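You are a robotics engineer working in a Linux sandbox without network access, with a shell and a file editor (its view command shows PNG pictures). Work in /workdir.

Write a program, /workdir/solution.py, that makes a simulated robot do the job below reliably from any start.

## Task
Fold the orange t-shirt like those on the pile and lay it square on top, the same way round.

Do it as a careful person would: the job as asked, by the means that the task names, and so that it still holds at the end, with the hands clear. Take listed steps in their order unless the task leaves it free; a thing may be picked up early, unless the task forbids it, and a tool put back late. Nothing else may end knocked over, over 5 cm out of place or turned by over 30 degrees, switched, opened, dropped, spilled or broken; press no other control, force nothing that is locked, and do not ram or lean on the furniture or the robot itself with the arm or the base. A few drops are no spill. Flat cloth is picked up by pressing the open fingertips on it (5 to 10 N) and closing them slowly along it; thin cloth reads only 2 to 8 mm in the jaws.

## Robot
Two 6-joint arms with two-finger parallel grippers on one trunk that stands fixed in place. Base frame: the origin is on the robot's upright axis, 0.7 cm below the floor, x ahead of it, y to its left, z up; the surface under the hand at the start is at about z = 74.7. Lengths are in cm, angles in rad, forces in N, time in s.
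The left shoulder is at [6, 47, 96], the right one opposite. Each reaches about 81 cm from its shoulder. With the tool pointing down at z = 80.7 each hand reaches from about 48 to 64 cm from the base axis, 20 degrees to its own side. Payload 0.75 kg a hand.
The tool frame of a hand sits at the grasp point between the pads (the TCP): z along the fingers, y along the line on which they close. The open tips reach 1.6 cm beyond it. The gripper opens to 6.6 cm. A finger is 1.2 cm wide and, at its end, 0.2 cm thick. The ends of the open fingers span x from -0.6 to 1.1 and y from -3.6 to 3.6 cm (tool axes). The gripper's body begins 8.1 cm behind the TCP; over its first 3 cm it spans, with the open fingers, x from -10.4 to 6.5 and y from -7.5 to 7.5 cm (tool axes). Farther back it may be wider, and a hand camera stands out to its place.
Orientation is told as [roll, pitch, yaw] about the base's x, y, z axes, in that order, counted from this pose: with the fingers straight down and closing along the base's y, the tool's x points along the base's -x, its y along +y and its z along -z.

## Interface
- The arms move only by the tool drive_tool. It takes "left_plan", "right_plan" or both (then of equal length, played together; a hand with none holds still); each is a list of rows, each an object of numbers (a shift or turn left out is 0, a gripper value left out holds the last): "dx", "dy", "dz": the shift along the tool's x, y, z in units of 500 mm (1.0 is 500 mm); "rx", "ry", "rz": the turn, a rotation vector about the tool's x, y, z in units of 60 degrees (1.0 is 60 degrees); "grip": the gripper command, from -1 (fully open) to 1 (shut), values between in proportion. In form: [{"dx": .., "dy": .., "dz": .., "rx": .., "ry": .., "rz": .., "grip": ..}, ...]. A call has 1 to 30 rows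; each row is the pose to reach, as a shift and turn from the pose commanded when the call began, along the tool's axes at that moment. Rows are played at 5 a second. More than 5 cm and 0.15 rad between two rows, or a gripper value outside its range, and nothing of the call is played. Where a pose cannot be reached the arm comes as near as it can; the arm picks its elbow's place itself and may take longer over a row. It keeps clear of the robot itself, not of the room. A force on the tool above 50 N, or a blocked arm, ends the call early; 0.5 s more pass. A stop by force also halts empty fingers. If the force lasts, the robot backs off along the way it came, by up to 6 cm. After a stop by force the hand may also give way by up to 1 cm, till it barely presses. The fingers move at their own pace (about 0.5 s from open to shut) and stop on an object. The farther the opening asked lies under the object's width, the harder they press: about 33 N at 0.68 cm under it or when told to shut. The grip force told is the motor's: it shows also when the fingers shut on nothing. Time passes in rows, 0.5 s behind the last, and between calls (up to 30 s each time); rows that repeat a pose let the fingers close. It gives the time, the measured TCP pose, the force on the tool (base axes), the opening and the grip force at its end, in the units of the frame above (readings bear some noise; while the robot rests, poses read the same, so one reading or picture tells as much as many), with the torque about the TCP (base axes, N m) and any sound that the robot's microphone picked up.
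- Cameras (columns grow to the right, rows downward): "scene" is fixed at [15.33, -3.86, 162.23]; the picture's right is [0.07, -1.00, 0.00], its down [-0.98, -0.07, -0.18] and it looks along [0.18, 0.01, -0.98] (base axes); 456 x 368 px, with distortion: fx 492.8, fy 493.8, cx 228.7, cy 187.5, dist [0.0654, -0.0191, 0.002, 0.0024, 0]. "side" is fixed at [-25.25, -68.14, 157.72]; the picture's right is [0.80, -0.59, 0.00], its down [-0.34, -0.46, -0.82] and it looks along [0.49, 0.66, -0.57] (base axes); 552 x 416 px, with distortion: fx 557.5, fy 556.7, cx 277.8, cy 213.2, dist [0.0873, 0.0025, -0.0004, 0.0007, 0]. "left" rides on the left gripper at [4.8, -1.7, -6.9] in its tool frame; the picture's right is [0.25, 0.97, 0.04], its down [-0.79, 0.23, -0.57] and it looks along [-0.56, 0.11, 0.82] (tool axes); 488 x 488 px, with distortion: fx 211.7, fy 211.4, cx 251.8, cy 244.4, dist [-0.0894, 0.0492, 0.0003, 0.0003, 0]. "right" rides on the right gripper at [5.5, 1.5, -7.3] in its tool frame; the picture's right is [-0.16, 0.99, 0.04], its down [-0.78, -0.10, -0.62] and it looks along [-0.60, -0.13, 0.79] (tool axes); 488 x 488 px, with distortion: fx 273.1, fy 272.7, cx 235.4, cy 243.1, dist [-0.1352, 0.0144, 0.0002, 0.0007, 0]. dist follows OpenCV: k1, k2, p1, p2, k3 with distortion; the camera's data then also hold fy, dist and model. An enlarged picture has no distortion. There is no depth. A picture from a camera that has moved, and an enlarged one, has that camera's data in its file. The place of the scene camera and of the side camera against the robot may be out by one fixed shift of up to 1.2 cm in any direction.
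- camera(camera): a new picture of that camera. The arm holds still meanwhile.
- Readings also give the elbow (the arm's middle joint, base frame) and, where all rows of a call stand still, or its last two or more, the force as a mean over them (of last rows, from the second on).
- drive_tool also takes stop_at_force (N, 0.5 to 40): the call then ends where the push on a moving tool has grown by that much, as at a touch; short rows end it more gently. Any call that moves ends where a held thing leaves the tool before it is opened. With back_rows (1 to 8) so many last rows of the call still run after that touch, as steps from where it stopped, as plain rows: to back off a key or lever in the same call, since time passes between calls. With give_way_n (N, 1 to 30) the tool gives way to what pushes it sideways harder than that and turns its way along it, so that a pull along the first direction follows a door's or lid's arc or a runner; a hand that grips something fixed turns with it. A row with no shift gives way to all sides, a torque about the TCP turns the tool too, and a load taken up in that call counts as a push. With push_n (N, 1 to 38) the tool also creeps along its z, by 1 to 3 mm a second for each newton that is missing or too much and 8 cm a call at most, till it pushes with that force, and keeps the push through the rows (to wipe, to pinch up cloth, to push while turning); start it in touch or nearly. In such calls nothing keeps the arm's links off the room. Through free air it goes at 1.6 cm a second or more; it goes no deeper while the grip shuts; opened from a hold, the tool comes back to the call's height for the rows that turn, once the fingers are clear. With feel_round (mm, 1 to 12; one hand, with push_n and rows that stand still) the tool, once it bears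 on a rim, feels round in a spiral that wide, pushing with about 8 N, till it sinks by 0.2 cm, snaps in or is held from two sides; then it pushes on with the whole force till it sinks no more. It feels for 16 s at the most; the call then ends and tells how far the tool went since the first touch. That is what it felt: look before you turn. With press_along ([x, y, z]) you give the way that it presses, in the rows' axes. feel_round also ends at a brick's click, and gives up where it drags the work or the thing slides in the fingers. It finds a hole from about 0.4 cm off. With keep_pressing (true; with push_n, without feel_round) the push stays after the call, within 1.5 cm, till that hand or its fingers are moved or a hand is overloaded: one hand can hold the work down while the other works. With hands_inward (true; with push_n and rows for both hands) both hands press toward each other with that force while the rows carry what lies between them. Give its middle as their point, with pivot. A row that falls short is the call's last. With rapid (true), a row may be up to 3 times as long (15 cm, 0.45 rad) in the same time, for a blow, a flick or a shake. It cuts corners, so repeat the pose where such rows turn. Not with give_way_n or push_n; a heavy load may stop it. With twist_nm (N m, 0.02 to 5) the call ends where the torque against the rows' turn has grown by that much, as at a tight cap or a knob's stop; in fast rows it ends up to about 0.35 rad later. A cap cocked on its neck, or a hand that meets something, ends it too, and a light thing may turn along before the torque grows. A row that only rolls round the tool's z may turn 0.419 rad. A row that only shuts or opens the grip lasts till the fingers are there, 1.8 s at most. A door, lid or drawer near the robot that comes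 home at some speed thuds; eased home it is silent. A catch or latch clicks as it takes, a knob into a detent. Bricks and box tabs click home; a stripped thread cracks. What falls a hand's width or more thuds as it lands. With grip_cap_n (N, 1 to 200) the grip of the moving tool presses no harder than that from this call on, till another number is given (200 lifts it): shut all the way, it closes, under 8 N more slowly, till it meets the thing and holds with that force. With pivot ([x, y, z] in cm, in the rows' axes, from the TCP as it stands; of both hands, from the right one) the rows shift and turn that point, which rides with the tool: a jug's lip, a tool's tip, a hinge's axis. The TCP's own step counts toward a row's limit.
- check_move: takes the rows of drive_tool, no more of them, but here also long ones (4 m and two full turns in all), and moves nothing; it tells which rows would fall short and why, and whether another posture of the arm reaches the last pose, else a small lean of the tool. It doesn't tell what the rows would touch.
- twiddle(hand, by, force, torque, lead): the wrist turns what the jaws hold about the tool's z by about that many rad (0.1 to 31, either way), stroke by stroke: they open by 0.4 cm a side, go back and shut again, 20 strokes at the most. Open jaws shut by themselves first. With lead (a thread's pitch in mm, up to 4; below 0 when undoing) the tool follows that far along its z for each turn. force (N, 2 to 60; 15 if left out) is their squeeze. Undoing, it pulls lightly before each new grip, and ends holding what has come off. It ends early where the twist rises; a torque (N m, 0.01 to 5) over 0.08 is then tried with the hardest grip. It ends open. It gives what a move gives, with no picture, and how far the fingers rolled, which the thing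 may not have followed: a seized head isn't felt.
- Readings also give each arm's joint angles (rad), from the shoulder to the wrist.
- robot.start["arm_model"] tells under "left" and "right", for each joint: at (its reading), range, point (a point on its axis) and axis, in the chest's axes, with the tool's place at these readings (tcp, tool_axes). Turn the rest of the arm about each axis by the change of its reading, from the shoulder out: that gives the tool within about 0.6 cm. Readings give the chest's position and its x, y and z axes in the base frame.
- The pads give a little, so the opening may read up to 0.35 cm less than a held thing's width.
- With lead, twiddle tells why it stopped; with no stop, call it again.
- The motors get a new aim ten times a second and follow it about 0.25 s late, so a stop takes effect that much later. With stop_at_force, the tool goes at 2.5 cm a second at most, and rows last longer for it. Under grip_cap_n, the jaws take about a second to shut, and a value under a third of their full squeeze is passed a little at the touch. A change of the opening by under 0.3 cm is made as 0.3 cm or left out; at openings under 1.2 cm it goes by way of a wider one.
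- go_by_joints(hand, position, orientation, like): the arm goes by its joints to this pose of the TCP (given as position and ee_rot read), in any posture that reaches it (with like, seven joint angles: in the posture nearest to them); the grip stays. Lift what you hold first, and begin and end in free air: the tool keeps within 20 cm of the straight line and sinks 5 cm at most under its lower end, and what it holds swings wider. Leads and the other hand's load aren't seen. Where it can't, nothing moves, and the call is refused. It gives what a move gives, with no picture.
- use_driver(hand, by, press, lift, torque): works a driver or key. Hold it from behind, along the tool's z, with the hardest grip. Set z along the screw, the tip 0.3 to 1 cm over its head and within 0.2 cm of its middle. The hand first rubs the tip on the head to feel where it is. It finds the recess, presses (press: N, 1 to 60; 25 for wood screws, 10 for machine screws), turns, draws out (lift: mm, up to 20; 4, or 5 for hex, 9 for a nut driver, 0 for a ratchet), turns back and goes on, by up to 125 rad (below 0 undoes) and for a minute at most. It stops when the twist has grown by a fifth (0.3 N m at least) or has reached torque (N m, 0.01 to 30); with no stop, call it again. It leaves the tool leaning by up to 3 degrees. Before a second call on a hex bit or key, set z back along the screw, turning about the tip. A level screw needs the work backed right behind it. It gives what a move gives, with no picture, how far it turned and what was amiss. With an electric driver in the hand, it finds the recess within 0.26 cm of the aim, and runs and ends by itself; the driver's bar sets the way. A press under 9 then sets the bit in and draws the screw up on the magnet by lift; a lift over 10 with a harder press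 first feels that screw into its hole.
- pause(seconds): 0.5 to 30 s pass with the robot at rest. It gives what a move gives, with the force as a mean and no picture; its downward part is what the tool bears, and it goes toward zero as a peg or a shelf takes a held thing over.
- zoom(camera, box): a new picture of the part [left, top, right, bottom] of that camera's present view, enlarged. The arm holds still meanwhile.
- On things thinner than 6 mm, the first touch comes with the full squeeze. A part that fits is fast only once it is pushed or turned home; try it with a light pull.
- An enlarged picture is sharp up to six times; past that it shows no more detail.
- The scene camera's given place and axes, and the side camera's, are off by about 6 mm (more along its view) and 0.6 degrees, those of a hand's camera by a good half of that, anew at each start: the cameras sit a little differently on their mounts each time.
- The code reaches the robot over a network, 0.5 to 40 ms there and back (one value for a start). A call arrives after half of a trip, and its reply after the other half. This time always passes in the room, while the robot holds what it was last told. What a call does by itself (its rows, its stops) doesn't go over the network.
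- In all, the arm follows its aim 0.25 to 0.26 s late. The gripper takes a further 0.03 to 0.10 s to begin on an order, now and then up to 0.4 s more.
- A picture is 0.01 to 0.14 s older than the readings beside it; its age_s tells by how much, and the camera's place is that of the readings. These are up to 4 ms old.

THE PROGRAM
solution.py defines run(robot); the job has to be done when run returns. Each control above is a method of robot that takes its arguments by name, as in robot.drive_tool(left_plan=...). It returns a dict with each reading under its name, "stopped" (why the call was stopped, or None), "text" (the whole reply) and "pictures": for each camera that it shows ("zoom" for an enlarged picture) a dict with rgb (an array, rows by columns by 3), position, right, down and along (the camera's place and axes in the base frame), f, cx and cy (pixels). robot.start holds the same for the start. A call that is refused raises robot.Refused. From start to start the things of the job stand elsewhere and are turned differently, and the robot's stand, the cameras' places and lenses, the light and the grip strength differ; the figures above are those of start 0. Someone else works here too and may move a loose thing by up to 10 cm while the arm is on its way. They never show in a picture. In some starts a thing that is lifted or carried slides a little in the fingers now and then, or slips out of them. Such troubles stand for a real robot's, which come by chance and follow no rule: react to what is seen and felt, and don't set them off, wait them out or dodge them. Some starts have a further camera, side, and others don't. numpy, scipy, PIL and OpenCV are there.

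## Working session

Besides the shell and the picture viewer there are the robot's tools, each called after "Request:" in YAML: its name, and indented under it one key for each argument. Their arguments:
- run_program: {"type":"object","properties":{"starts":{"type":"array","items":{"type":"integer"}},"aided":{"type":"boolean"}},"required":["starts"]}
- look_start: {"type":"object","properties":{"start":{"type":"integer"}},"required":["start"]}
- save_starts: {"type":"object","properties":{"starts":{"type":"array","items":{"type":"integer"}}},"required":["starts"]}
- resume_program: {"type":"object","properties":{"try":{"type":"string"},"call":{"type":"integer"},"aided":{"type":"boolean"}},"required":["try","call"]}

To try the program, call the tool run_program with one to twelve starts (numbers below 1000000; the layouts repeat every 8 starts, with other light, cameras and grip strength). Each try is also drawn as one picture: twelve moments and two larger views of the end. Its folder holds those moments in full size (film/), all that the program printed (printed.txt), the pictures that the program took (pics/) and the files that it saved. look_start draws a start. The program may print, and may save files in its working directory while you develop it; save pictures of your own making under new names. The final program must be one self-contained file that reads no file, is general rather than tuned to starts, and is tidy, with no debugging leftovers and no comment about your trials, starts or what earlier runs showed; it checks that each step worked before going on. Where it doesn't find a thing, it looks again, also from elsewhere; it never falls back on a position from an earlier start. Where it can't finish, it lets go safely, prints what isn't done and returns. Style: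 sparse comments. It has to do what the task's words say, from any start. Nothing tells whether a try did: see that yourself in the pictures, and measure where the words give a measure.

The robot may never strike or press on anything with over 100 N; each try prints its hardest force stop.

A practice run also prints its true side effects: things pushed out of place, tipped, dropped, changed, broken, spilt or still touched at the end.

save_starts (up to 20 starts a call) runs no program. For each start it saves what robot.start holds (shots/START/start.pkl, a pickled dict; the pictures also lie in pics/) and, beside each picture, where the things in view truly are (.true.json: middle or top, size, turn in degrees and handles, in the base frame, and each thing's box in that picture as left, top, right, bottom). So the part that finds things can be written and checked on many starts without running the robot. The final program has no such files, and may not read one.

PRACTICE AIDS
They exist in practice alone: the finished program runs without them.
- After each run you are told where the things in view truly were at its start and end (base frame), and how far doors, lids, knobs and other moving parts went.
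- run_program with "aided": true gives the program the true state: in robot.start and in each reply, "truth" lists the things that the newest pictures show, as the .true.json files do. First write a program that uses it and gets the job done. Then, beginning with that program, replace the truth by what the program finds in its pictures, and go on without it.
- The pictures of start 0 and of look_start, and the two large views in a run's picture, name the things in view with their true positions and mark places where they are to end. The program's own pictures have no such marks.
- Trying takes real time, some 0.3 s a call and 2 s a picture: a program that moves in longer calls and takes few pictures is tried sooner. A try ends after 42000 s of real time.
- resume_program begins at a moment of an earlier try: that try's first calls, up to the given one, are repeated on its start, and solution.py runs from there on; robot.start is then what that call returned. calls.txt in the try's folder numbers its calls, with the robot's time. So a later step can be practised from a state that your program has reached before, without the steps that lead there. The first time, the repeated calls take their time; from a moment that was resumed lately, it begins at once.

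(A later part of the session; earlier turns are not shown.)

```bash
cd /workdir/dev; wc -l *.py *.sh; cat motion.py
```

```text
    17 after.py
     7 callno.py
     2 ed.py
    14 exp.py
    36 exp5.py
    34 exp6.py
    34 exp7.py
    26 exp8.py
     9 exp9.py
    90 fold.py
    25 ik.py
   220 job.py
     7 known.py
    18 m2.py
   102 main.py
    14 mkknown.py
    83 mock.py
    18 mont.py
   200 motion.py
    26 off.py
    19 pairs.py
    10 raw.py
    18 raw2.py
   186 scene.py
    15 shim.py
   102 shirt.py
    10 show.py
     6 snaps.py
   157 stack.py
    14 t_body.py
    37 t_full.py
    11 t_lag.py
    16 t_lay.py
    15 t_mock.py
    23 t_mock7.py
    13 t_neck.py
     8 t_pile.py
    18 t_pile2.py
    15 t_side.py
   139 unfold.py
    24 util.py
     1 var.py
   217 vision.py
     2 b6.sh
     6 both.sh
     4 build.sh
     2 summ.sh
  2070 total
import time, pickle  #D
from itertools import permutations

import cv2
import numpy as np
from scipy import ndimage
from scipy.optimize import least_squares
from scipy.spatial.transform import Rotation as Rot

DOWN = np.diag([-1., 1., -1.])
UP = np.array([0., 0., 1.])
OPEN, SHUT = -1., 1.
HAND_LENGTH, ARM_REACH, TIP, JAWS = 20., 59.3, 1.6, 6.6
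BODY = np.array([[x, y, z] for x in (-10.4, 6.5) for y in (-7.5, 7.5) for z in (-8.1, -11.1)])
FLANKS = np.array([[6.5, 0, -8.1], [-10.4, 0, -8.1], [0, 7.5, -8.1], [0, -7.5, -8.1]])
ROBOT_FRONT = 18.4
LOG = open('log.txt', 'w'); TRACK = []; T0 = time.time()  #D
def log(*a): print(*a, file=LOG, flush=True)  #D
np.set_printoptions(precision=2, suppress=True, linewidth=200)  #D


def unit(v):
    v = np.asarray(v, float)
    return v / max(np.linalg.norm(v), 1e-9)


def distance(a, b):
    return np.linalg.norm(np.subtract(a, b), axis=-1)


def heading(v):
    return np.arctan2(v[1], v[0])


def wrap(a, period=2 * np.pi):
    return (a + period / 2) % period - period / 2


def turn(vector):
    return Rot.from_rotvec(vector).as_matrix()


def at(xy, z):
    return np.array([xy[0], xy[1], z], float)


def upright(yaw, tilt=0):
    """The fingers down, closing across the heading yaw, and tilted towards that heading."""
    return turn(yaw * UP) @ turn([0, -tilt, 0]) @ DOWN


def opening(gap):
    return 1 - 2 * gap / JAWS


def between(a, b, step, angle):
    """Evenly spaced rows that lead from row a to row b."""
    spins = {h: Rot.from_matrix(b[h][1] @ a[h][1].T).as_rotvec() for h in a}
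    count = int(np.ceil(max(max(1, distance(a[h][0], b[h][0]) / step, np.linalg.norm(spins[h]) / angle) for h in a)))
    return [{h: (a[h][0] + t * (b[h][0] - a[h][0]), turn(t * spins[h]) @ a[h][1], a[h][2] + t * (b[h][2] - a[h][2])) for h in a}
            for t in np.arange(1, count + 1) / count]


class Hand:
    def __init__(self, name, start):
        self.name = name
        self.side = 1 if name == 'left' else -1
        self.shoulder = np.array(start['chest position']) + start['arm_model'][name]['point'][1]
        self.grip = OPEN
        self.read(start)
        self.pos, self.rot = self.seen_pos, self.seen_rot
        self.adrift = True

    def read(self, reply):
        self.seen_pos = np.array(reply[self.name + '_position'], float)
        self.seen_rot = Rot.from_euler('xyz', reply[self.name + '_ee_rot']).as_matrix() @ DOWN
        self.gap = reply[self.name + '_finger_gap']
        self.force = np.array(reply[self.name + '_contact_force'], float)

    @property
    def yaw(self):
        return heading(self.rot[:, 1]) - np.pi / 2

    @property
    def lag(self):
        return self.pos - self.seen_pos

    @property
    def fingertips(self):
        return self.seen_pos + TIP * self.seen_rot[:, 2]

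    def order(self, pos, rot, grip):
        shift = self.rot.T @ (pos - self.pos) / 50
        spin = Rot.from_matrix(self.rot.T @ rot).as_rotvec() / (np.pi / 3)
        return dict(zip(('dx', 'dy', 'dz', 'rx', 'ry', 'rz', 'grip'), map(float, [*shift, *spin, np.clip(grip, OPEN, SHUT)])))

    def outward(self, pos):
        return heading(np.asarray(pos)[:2] - self.shoulder[:2])

    def stretch(self, pos, rot):
        """Distance of the wrist from the shoulder; more where the shoulder or the wrist would bend too far."""
        wrist = pos - HAND_LENGTH * rot[..., 2] - self.shoulder
        length, flat = np.linalg.norm(wrist, axis=-1), np.linalg.norm(wrist[..., :2], axis=-1)
        rise, elbow = np.arcsin(wrist[..., 2] / length), np.arccos(np.minimum(length / 60, 1))
        lean = np.sum(wrist[..., :2] * rot[..., :2, 2], axis=-1) / flat
        bend = np.arccos(np.clip(lean * np.cos(rise - elbow) + rot[..., 2, 2] * np.sin(rise - elbow), -1, 1))
        return np.maximum(length, ARM_REACH + 10 * np.maximum(.13 - rise - elbow, bend - 2.12))

    def reaching(self, pos, rot, slack=0, beyond=0):
        """rot, leaned away from the shoulder as far as is needed to reach pos."""
        if self.stretch(pos - beyond * rot[:, 2], rot) <= ARM_REACH + slack:
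            return rot
        a = self.outward(pos)
        options = Rot.from_rotvec(np.outer(np.arange(0, 2, .02), [np.sin(a), -np.cos(a), 0])).as_matrix() @ rot
        return options[np.argmin(np.maximum(self.stretch(pos - beyond * options[..., 2], options), ARM_REACH))]

    def touching(self, spot, rot):
        """The pose that brings the fingertips to spot."""
        rot = self.reaching(spot, rot, beyond=TIP)
        return spot - TIP * rot[:, 2], rot

    def first_to_reach(self, spots, rots):
        """The first orientation in which the fingertips get to these spots, with the hand clear of the robot's front."""
        def fits(pos, rot):
            return self.stretch(pos, rot) <= ARM_REACH - .5 and pos[0] + (FLANKS @ rot[0]).min() > ROBOT_FRONT
        return next((rot for rot in rots if all(fits(spot - TIP * rot[:, 2], rot) for spot in spots)), None)

    def pinching(self, spots, closing):
        """Orientation that sets both fingertips on the table there, closing along that heading as nearly as reach allows."""
        out = self.outward(spots[0])
        off = wrap(closing + np.pi / 2 - out, np.pi)
        return self.first_to_reach(spots, (upright(out + share * off, way * tilt) for share in (1, .8, .6, .4, .2, 0, -.4, -.8)
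                                           for tilt in np.arange(0, .4 if share > .5 else .66, .03) for way in (1, -1)))


class Rig:
    def __init__(self, robot):
        self.robot = robot
        self.hands = self.left, self.right = Hand('left', robot.start), Hand('right', robot.start)
        self.last = robot.start
        self.floor = -np.inf

    def note(self, reply):
        self.last = reply
        for hand in self.hands:
            hand.read(reply)

    def clear_of_table(self, pos, rot, grip):
        half = JAWS * (1 - grip) / 4 + .3
        tips = np.array([[0, half, TIP], [0, -half, TIP]])
        lowest = pos[2] + min((tips @ rot[2]).min(), (BODY @ rot[2]).min() - 1.5)
        return pos + max(0, self.floor - lowest) * UP, rot, grip

    def play(self, rows, **options):
        """Drive through rows that give (pos, rot, grip) for each hand; False if the robot stopped on the way."""
        for first in range(0, len(rows), 30):
            part = rows[first:first + 30]
            plans = {hand.name + '_plan': [hand.order(*row[hand]) for row in part] for hand in part[0]}
            t = time.time()  #D
            self.note(self.robot.drive_tool(**plans, **options))
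            stopped = self.last['stopped'] or 'out of reach' in self.last['text']
            for hand, end in part[-1].items():
                hand.pos, hand.rot, hand.grip = end
                if stopped:
                    hand.pos, hand.rot, hand.adrift = hand.seen_pos, hand.seen_rot, True
                log('  %s t%.1f (%.0fs) cmd %s err %s F %s gap %.2f %s' % (hand.name[0], self.last['clock'], time.time() - t, hand.pos.round(1), -hand.lag.round(1), hand.force, hand.gap, options or ''))  #D
            TRACK.extend((h.name, [r[h] for r in part], self.last.get(h.name + '_joint angles'), h.seen_pos, h.seen_rot, h.force, dict(options), stopped) for h in part[0])  #D
            extra = [l for l in self.last['text'].split('\n') if l and not l.startswith(('left_', 'right_', 'clock', 'chest', 'left joints', 'right joints')) and 'stops so far' not in l]  #D
            if extra or self.last['stopped']: log('  !', self.last['stopped'], extra)  #D
            if stopped:
                return False
        return True

    def move(self, routes, step=4.4, rest=0, **options):
        """routes: for each hand a list of (pos, rot[, grip]), None for as before; legs of both hands run in step."""
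        rows = [{hand: (hand.pos, hand.rot, hand.grip) for hand in routes}]
        pace = 2.2 if options.get('rapid') else 1
        for leg in zip(*routes.values()):
            goals = {}
            for hand, goal in zip(routes, leg):
                pos, rot, grip = (old if new is None else np.asarray(new, float) for old, new in zip(rows[-1][hand], (*goal, None)))
                goals[hand] = pos, hand.reaching(pos, rot), grip
            for row in between(rows[-1], goals, step, .135 * pace):
                row = {h: self.clear_of_table(pos, h.reaching(pos, rot, .3), grip) for h, (pos, rot, grip) in row.items()}
                rows += between(rows[-1], row, 4.9 * pace, .148 * pace)
        return self.play(rows[1:] + rows[-1:] * rest, **options)

    def steer(self, goals, rounds=2, **options):
        """Bring hands to (pos, rot), making up for the give of the joints."""
        for _ in range(rounds):
            self.move({h: [(pos + h.lag, rot)] for h, (pos, rot) in goals.items()}, **options)
            if all(distance(h.seen_pos, pos) < .4 for h, (pos, _) in goals.items()):
                break

    def settle(self, hand):
        """Make the commanded pose known again after a stop or a push."""
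        if hand.adrift:
            angles = Rot.from_matrix(hand.rot @ DOWN.T).as_euler('xyz')
            self.note(self.robot.go_by_joints(hand=hand.name, position=hand.pos.tolist(), orientation=angles.tolist()))
            hand.adrift = False
```

```bash
cd /workdir/dev; cat job.py unfold.py
```

```text
STATIONS = ((34, 21, 119, -.035), (37.5, 20, 120, .15), (41, 19, 120, .34))
PILE_STATIONS = ((44, 44, 120, .3), (36, 46, 119, 0))
SEARCH_STATIONS = ((54, 36, 118, .45), (48, 13, 116, .4))
FOLDED = Block((0, 0), 0, 21.5, 19.5, 5.6)
THIN = .12
BITE = 3.9


class Failed(Exception):
    """The job cannot be finished."""


class Setback(Exception):
    """A step did not work; the shirt has to be looked at anew."""


class Missed(Setback):
    """A pinch caught nothing; the shirt still lies as it did."""


def expect(condition, trouble, kind=Setback):
    if not condition:
        raise kind(trouble)


class Bench:
    """Looking at the table, and the ways in which the hands handle cloth on it."""

    def __init__(self, robot):
        self.robot, self.rig = robot, Rig(robot)
        self.hands = self.left, self.right = self.rig.hands
        self.pile, self.covered, self.misses = None, False, []
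        self.count = 0; self.truth = {}  #D

    def tiles(self, camera):
        rows, columns = self.robot.start['pictures'][camera]['rgb'].shape[:2]
        w, h = columns // 2 + 6, rows // 2 + 6
        boxes = [[u, v, u + w, v + h] for v in ((0, rows - h) if camera == 'scene' else (0,)) for u in (0, columns - w)]
        replies = [self.robot.zoom(camera=camera, box=box) for box in boxes]
        self.truth.update({(t['name'], round(t['top_z']) if 'folded' in t['name'] else 0): t for r in replies for t in r.get('truth') or []})  #D
        return [reply['pictures']['zoom'] for reply in replies]

    def park(self, hands):
        routes = {}
        for hand in hands:
            raised, home = at(hand.pos, max(hand.pos[2], 100)), np.array([30, 45 * hand.side, 112])
            routes[hand] = [(raised, None), ((raised + home) / 2, upright(hand.outward(raised))), (home, DOWN, OPEN)]
        if not self.rig.move(routes):
            for hand in hands:
                hand.pos, hand.rot = routes[hand][-1][:2]
        for hand in hands:
            self.rig.settle(hand)

    def shoot(self, further):
        self.truth = {}  #D
        self.park(self.hands)
        views = [View(self.tiles('scene'))]
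        for station in STATIONS + further:
            x, y, z, tilt = station
            hands = [self.right] if station in PILE_STATIONS else self.hands
            self.rig.move({h: [((x, y * h.side, z), upright(0, tilt))] for h in hands}, rest=1)
            views += [View(self.tiles(h.name), (h.seen_pos, h.seen_rot)) for h in hands]
        return views

    def survey(self):
        """Line the cameras up, find the table by sight and touch, and find the pile."""
        self.known = views = self.shoot(PILE_STATIONS)
        z, links = register(views, [], 74.7, 2)
        self.table = find_table(views, np.concatenate([pairs[:, 0] for _, _, pairs in links]))
        self.top = polygon(self.table)
        for view in views:
            view.classify(z, self.top)
        self.z = self.touch(views, z)
        log('table z %.2f stereo %.2f' % (self.z, z), self.table.round(0).tolist())  #D
        self.rig.floor = self.z - .6
        links = register(views, [], self.z, .1, rough=False)[1]
        log('links', [sum(len(p) for a, b, p in links if v in (a, b)) for v in views])  #D
        sight = self.interpret(views, 'survey')
        self.home = Pose(*self.pile.centre, self.pile.angle)
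        return sight

    def touch(self, views, z):
        room = ndimage.distance_transform_edt(self.top & ~np.any([v.cloth for v in views], 0)) / SCALE
        hand = self.left
        spot = GRID.reshape(-1, 2)[np.argmax(np.minimum(room, 10) - .3 * abs(distance(GRID, hand.shoulder[:2]) - 46) - 9 * (GRID[..., 0] < 32))]
        self.rig.move({hand: [(at(spot, z + 20), DOWN), (at(spot, z + TIP + 4), DOWN)]})
        for _ in range(4):
            self.rig.move({hand: [(at(spot, z + TIP - 5), DOWN)]}, step=.5, stop_at_force=6)
            height = hand.seen_pos[2]
            self.rig.move({hand: [(hand.pos - .4 * UP, DOWN)]})
            if hand.seen_pos[2] > height - .25:
                self.rig.move({hand: [(at(spot, z + 20), DOWN)]})
                return height - TIP
        raise Failed('the table was not felt')

    def look(self, tag, further=()):
        views = self.shoot(further)
        for view, known in zip(views, self.known):
            view.error = known.error
        register(views[len(self.known):], self.known, self.z, .01)
        return self.interpret(views, tag)

    def glance(self, tag):
        """A look with the fixed camera alone, while the hands stay where they are."""
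        view = View(self.tiles('scene'))
        view.error = self.known[0].error
        view.classify(self.z, self.top)
        sight = Sight([view], self.z, self.top, self.pile)
        self.dump(sight, tag)  #D
        return sight

    def interpret(self, views, tag):
        for view in views:
            view.classify(self.z, self.top)
        pile = follow_block(views, self.z, self.pile) if self.covered else find_block(views, self.z, FOLDED, self.pile and self.pile.centre)
        if pile and (not self.pile or self.pile.guessed or distance(pile.centre, self.pile.centre) > 1.5 or len(views) >= len(self.known)):
            self.pile = pile
            log('pile', pile.centre, round(np.degrees(pile.angle)), np.array([pile.length, pile.width, pile.height]))  #D
        sight = Sight(views, self.z, self.top, self.pile)
        missing = 'pile' if not self.pile or self.pile.guessed else 'shirt' if sight.area < 100 and not self.covered else None
        if self.pile: self.dump(sight, tag)  #D
        if missing and len(views) <= len(self.known):
            return self.look(tag, PILE_STATIONS + SEARCH_STATIONS)
        expect(not missing, f'the {missing} was not found', Failed)
        return sight

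    def dump(self, sight, tag):  #D
        self.count += 1; V = sight.views  #D
        self.tee = self.truth.get(('orange t-shirt', 0)); t = self.tee or {}  #D
        log('LOOK', self.count, tag, 'area %.0f' % sight.area, t.get('own_corners'), t.get('neck'), t.get('lies_open'), 'real %.0f' % (time.time() - T0))  #D
        slabs = sorted((t for t in self.truth.values() if 'folded' in t['name']), key=lambda t: -t['top_z']); log(' slabs', [t['centre'][:2] for t in slabs])  #D
        if self.covered and slabs and t: P = Pose(*slabs[0]['centre'][:2], self.pile.angle); log(' true', P.local(np.array(t['corners'])[:, :2]).round(1).tolist(), 'pile', P.local(np.array(slabs[0]['corners'])[:, :2]).round(1).tolist(), 'neck', P.local(t['neck'][:2]), 'thick %.1f' % (t['top_z'] - slabs[0]['top_z']))  #D
        pack = [([{k: (cv2.imencode('.jpg', v, [cv2.IMWRITE_JPEG_QUALITY, 96])[1] if k == 'rgb' else v) for k, v in tile.items()} for tile in v.tiles], v.tool, v.error) for v in V]  #D
        pickle.dump(dict(views=pack, z=self.z, table=self.table, pile=self.pile.__dict__, truth=list(self.truth.values()), mask=np.packbits(sight.mask)), open('look%02d_%s.pkl' % (self.count, tag), 'wb'))  #D
        W = [v.seen * (1 / (1 + (distance(GRID, v.origin[:2]) / (v.origin[2] - self.z) * 3) ** 2)) ** 4 * (v.rgb.max(2) > 40) for v in V]  #D
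        im = (sum(v.rgb * w[..., None] for v, w in zip(V, W)) / np.maximum(sum(W), 1e-12)[..., None]).clip(0, 255).astype('u1')  #D
        cv2.imwrite('look%02d_%s.jpg' % (self.count, tag), im[..., ::-1])  #D

    def snap(self, tag, camera, point, size):  #D
        r_ = self.robot.camera(camera=camera); c = r_['pictures'][camera]; d = np.asarray(point) - c['position']; w = d @ c['along']  #D
        u, v, r = c['cx'] + c['f'] * (d @ c['right']) / w, c['cy'] + c['f'] * (d @ c['down']) / w, min(c['f'] * size / 2 / abs(w), 180)  #D
        u, v = np.clip(u, r, c['rgb'].shape[1] - r), np.clip(v, r, c['rgb'].shape[0] - r)  #D
        im = self.robot.zoom(camera=camera, box=[int(u - r), int(v - r), int(u + r), int(v + r)])['pictures']['zoom']['rgb']  #D
        t = next((t for t in r_.get('truth') or [] if 'own_corners' in t), None); t and log(' snap', tag, t['own_corners'], t['neck'], [h.gap for h in self.hands])  #D
        self.count += 1; cv2.imwrite('snap%02d_%s.jpg' % (self.count, tag), (im if camera in ('scene', 'side') else im[::-1, ::-1])[..., ::-1])  #D

    def watch(self, hand, eye, target):  #D
        d = np.subtract(target, eye); far = distance(hand.pos, eye) > 1  #D
        if far: self.rig.move({hand: [(at(eye, 104), upright(heading(d), .3), OPEN), (eye, upright(heading(d), np.pi / 2 + np.arcsin(unit(d)[2]) - .1))]})  #D

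    def peek(self, tag, always=False):  #D
        if always or tag in ('hung', 'lifted', 'above', 'half', 'lain'):  #D
            c = (self.left.fingertips + self.right.fingertips) / 2  #D
            self.snap(tag, 'side' if 'side' in self.robot.start['pictures'] else 'scene', at(c, (c[2] + self.z) / 2), 60 if tag in ('hung', 'taut') else 44)  #D

    def near_edge(self, *ys):
        return np.interp(ys, self.table[[0, 3], 1], self.table[[0, 3], 0]).max()

    @property
    def hem_line(self):
        return max(self.near_edge(-14, 14) + 1.5, 26.5)

    @property
    def pile_edge(self):
        return self.pile.corners()[:, 1].max()

    def carry(self, *stages, **options):
        """Move hands that hold cloth through stages, each of which has a pose for every hand."""
        expect(self.rig.move({h: [stage[h] for stage in stages] for h in stages[0]}, **options), 'an arm could not follow')
        self.check_hold(stages[0])

    def check_hold(self, hands, kind=Setback):
        expect(all(THIN < h.gap < 2.5 for h in hands), 'a hand has no hold of the cloth', kind)

    def pinch_rot(self, hand, spot, way):
        return hand.pinching([at(spot, self.z), at(spot - 2.6 * way, self.z)], heading(way))

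    def pinch(self, grips, gap=4.6, rots=None):
        """grips: for each hand the spot where its fingers are to meet, and the way in which one of them sweeps there."""
        rots, sweeps, above = dict(rots or {}), {}, {}
        for hand, (spot, way) in grips.items():
            rot = rots.setdefault(hand, self.pinch_rot(hand, spot, way))
            log('pinch', hand.name, spot, round(np.degrees(heading(way))), None if rot is None else np.degrees(Rot.from_matrix(rot @ DOWN.T).as_euler('xyz')).round())  #D
            expect(rot is not None, 'the cloth is out of reach')
            sweeps[hand] = gap / 2 * at(rot[:2, 1] * (1 if rot[:2, 1] @ way > 0 else -1), -abs(rot[2, 1]))
            above[hand] = at(spot, self.z) - sweeps[hand] - (TIP + .9) * rot[:, 2]

        # Coming from behind takes up the joints' friction before the sweep begins.
        behind = {h: above[h] - 2 * unit(at(sweeps[h], 0)) for h in grips}
        routes = {h: [(behind[h] + 14 * UP, rots[h], opening(gap)), (behind[h] + 3.3 * UP, rots[h])] for h in grips}
        expect(self.rig.move(routes, rest=1), 'an arm could not get to the cloth')
        self.rig.steer({h: (above[h], rots[h]) for h in grips})
        self.press([{h: (h.pos + t * sweeps[h], h.rot, opening((1 - t) * gap)) for h in grips} for t in (0, 0, *np.linspace(0, 1, 7), 1)], 6)
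        self.misses += [spot for hand, (spot, _) in grips.items() if hand.gap <= THIN]
        self.check_hold(grips, Missed)

    def press(self, rows, force):
        before = {h: h.seen_pos - h.pos for h in rows[0]}
        if self.rig.play(rows, push_n=force):
            for hand in before:
                hand.pos = hand.pos + hand.rot[:, 2] * (.2 - (hand.lag + before[hand]) @ hand.rot[:, 2])
                hand.adrift = True

    def slide(self, hand, start, end, height):
        """Slide folded cloth from one pose to another, with the open fingertips pressed on its middle."""
        spin = wrap(end.angle - start.angle)
        farther = max(start, end, key=lambda p: distance(p.origin, hand.shoulder[:2]))
        yaw = hand.outward(farther.origin) - spin * (farther is end)
        first, last = ({hand: (at(p.origin, self.z + height + TIP), upright(a), OPEN)} for p, a in ((start, yaw), (end, yaw + spin)))
        pos, rot = first[hand][:2]
        expect(self.rig.move({hand: [(pos + 12 * UP, rot, OPEN), (pos + 3.5 * UP, rot)]}, rest=1), 'an arm could not get to the cloth')
        self.rig.steer({hand: (pos + .5 * UP, rot)})
        offset = hand.pos - pos - 1.2 * UP
        rows = [row[hand] for row in [first] * 3 + between(first, last, 1.8, .1)]
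        self.press([{hand: (pos + offset, hand.reaching(pos + offset, rot, .3), OPEN)} for pos, rot, _ in rows], 4)
        self.peek('slid')  #D
        self.rig.move({hand: [(hand.pos - at(hand.lag, -3), None), (hand.pos - at(hand.lag, -12), None)]}, step=2)

    def let_go(self, hands, gap=4.5):
        self.rig.move({h: [(None, None, opening(gap)), (None, None), (h.pos + 10 * UP, None)] for h in hands})
HANG = 55
HEM_SPAN = 28
APART = np.array([.5, -.5])


class Spreader(Bench):
    """Getting the shirt to lie open and face down, its hem towards the robot."""

    def grip_at(self, sight, tip):
        way = sight.inward(tip)
        return tip + BITE * way, way

    def spare(self, hand, sight, tip):
        """How well the hand gets to a tip; negative if it cannot pinch there, or has missed there twice."""
        spot, way = self.grip_at(sight, tip)
        hopeless = depth_inside(self.table, spot) < 1.5 or sum(distance(spot, miss) < 3 for miss in self.misses) > 1
        return -1 if hopeless or self.pinch_rot(hand, spot, way) is None else 71 - distance(spot, hand.shoulder[:2])

    def trail(self, hand, sight, tip):
        """Lift the shirt by one tip and lower it halfway, so that its lowest tip lies free; gives the way it went."""
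        self.pinch({hand: self.grip_at(sight, tip)}, gap=5.6)
        start, way = np.array([max(self.near_edge(0) + 16, 40), -4 * hand.side]), np.array([0, hand.side])
        rot = upright(hand.outward(start))
        self.carry(*({hand: pose} for pose in (
            (hand.pos + 22 * UP, upright(hand.yaw)), (at(start, self.z + HANG + 6), rot), (None, None),
            (at(start, self.z + HANG - 1), rot), (at(start + 25 * way, self.z + HANG - 24), rot))))
        return way

    def drop(self, hand, way):
        self.carry({hand: (at(hand.pos[:2] + (10 if hand is self.left else 2) * way, self.z + 9), None)})
        self.let_go([hand], JAWS)
        self.lead = -way

    def pair(self, xs, ys, heights):
        """Poses of both hands with their fingertips at these places over the table."""
        places = np.broadcast_arrays(xs, ys, heights)
        return {h: (np.array([x, y, self.z + TIP + height]), upright(h.turned)) for h, x, y, height in zip(self.hands, *places)}

    def line_of_hands(self):
        return wrap(heading(self.left.pos - self.right.pos) - np.pi / 2)

    def wheel(self, centre, span, height, angle=0):
        """Raise both hands and turn the line between them, till it runs across that heading."""
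        a, b = (h.pos[:2] for h in self.hands)
        first, last = np.array([*(a + b) / 2, distance(a, b), self.line_of_hands()]), np.array([*centre, span, angle])
        stages = [{}, {}, {}, {}]
        for hand in self.hands:
            shares = np.array([0, .3, .65, 1])
            spots = [p[:2] + hand.side * p[2] / 2 * frame(p[3])[1] for p in first + np.outer(shares, last - first)]
            rolls = np.interp(shares, (0, 1), [wrap(hand.yaw - hand.outward(spots[0])), wrap(hand.turned - hand.outward(spots[-1]))])
            for stage, spot, roll, level in zip(stages, spots, rolls, (14, .72 * height, height, height)):
                stage[hand] = at(spot, max(hand.pos[2], self.z + TIP + level)), upright(hand.outward(spot) + roll)
        self.carry(*stages)

    def lay_taut(self):
        """Stretch the held shirt between the hands and lay it down towards the robot."""
        for hand in self.hands:
            hand.turned = np.clip(wrap(hand.yaw - self.line_of_hands() + hand.side * .6), -1.1, 1.1) - hand.side * .6
        self.wheel((57, 0), 38, 42)
        for span in np.arange(42, 58, 3):
            self.carry(self.pair(57, span * APART, 42))
            reached = distance(self.left.seen_pos, self.right.seen_pos)
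            log('span %.1f reached %.1f' % (span, reached))  #D
            if span - reached > 2.6:
                break
        self.peek('taut')  #D
        ys, near = (reached - 1) * APART, max(self.near_edge(-25, 25) + 4, 28.5)
        self.carry(*(self.pair(x, ys, height) for x, height in ((70, 39), (58, 27), (near + 6, 6), (near + 1, 3), (near, 1.8))), rapid=True)
        self.let_go(self.hands)
        self.lead = np.array([1, 0])

    def spread(self, hand, sight, tip):
        """Hold the shirt by this tip and by the one that then hangs lowest, and lay it down taut."""
        other = self.right if hand is self.left else self.left
        self.park([other])
        way = self.trail(hand, sight, tip)
        sight = self.glance('trail')
        tip = min(sight.tips(), key=lambda p: p @ way)
        if self.spare(other, sight, tip) < 0 or distance(tip, hand.pos[:2]) < 14:
            return self.drop(hand, way)
        self.pinch({other: self.grip_at(sight, tip)}, gap=5.6)
        self.lay_taut()

    def take_tips(self, sight, tips):
        """Pinch the first tip with the left hand and the second with the right; False if they cannot."""
        handy = unit(tips[0] - tips[1])[1] > -.25 and min(self.spare(h, sight, tip) for h, tip in zip(self.hands, tips)) > 0
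        if handy:
            self.pinch({h: self.grip_at(sight, tip) for h, tip in zip(self.hands, tips)}, gap=5.2)
        return handy

    def lay_by_hem(self):
        """Hang the shirt from its hem corners, swing it out and lay it down towards the robot."""
        for hand in self.hands:
            hand.turned = np.copysign(np.pi / 2, wrap(hand.yaw - self.line_of_hands()))
        x = self.hem_line + 2.8
        self.wheel((54, 0), HEM_SPAN + 1.5, 52)
        self.peek('hung')  #D
        path = (54, 52), (54, 52), (69.5, 49.5), (57.5, 32.5), (x + 5, 6.5), (x + 1, 3.5)
        self.carry(*(self.pair(x, (HEM_SPAN + .03 * height) * APART, height) for x, height in path), step=5.3, rapid=True)
        self.rig.steer(self.pair(x, HEM_SPAN * APART, 1.5), step=2)

    def change_hands(self):
        """Set the hem down along the line between the arms, and let each hand take the other's corner."""
        xs = np.array([54, max(self.near_edge(-3, 20) + 5, 30)])
        for hand, x in zip(self.hands, xs):
            out = hand.outward((x, -2))
            hand.turned = out + np.clip(np.copysign(np.pi / 2, wrap(hand.yaw - self.line_of_hands())) - np.pi / 2 - out, -2.4, 2.4)
        self.wheel((xs.mean(), 19), np.ptp(xs), 46, -np.pi / 2)
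        self.carry(self.pair(xs, 22, 21), self.pair(xs, 3, 5), self.pair(xs, -2, 1.8))
        self.let_go(self.hands)
        sight = self.look('across')
        tips = [min(sight.tips(), key=lambda tip: distance(tip, (x, -5))) for x in (xs[1] - 3, xs[0] + 3)]
        expect(distance(*tips) > 20 and self.take_tips(sight, tips), 'the hem corners do not lie free')

    def open_out(self, face_up):
        """With the hem corners in hand, lay the shirt flat on its front."""
        if not face_up:
            self.lay_by_hem()
        if face_up or self.glance('face').face_up:
            self.change_hands()
            self.lay_by_hem()
        self.rig.move({h: [(None, None, opening(2.5)), (h.pos + [-1.5, 3.5 * h.side, .5], None)] for h in self.hands}, step=1.2)
        self.let_go(self.hands)
        self.lead = np.array([1, 0])

    def loosen(self, sight, sides):
        """One step towards two known corners that the hands can take."""
        def nearer(tip):
            return max(self.hands, key=lambda h: self.spare(h, sight, tip) + .01 * h.side * tip[1])

        def handy(tips):
            return [tip for tip in tips if self.spare(nearer(tip), sight, tip) > 0]
        cuffs, tips = handy(side.cuff for side in sides), handy(sight.tips()) or handy(outline(sight.mask)[::4 * SCALE])
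        expect(tips, 'the shirt lies out of reach', Failed)
        if self.lead is None and not cuffs:
            hand = self.left if self.spare(self.left, sight, tips[0]) > 3 else nearer(tips[0])
            return self.drop(hand, self.trail(hand, sight, tips[0]))
        tip = cuffs[0] if cuffs else max(tips[:5], key=lambda t: t @ self.lead)
        self.spread(nearer(tip), sight, tip)
```

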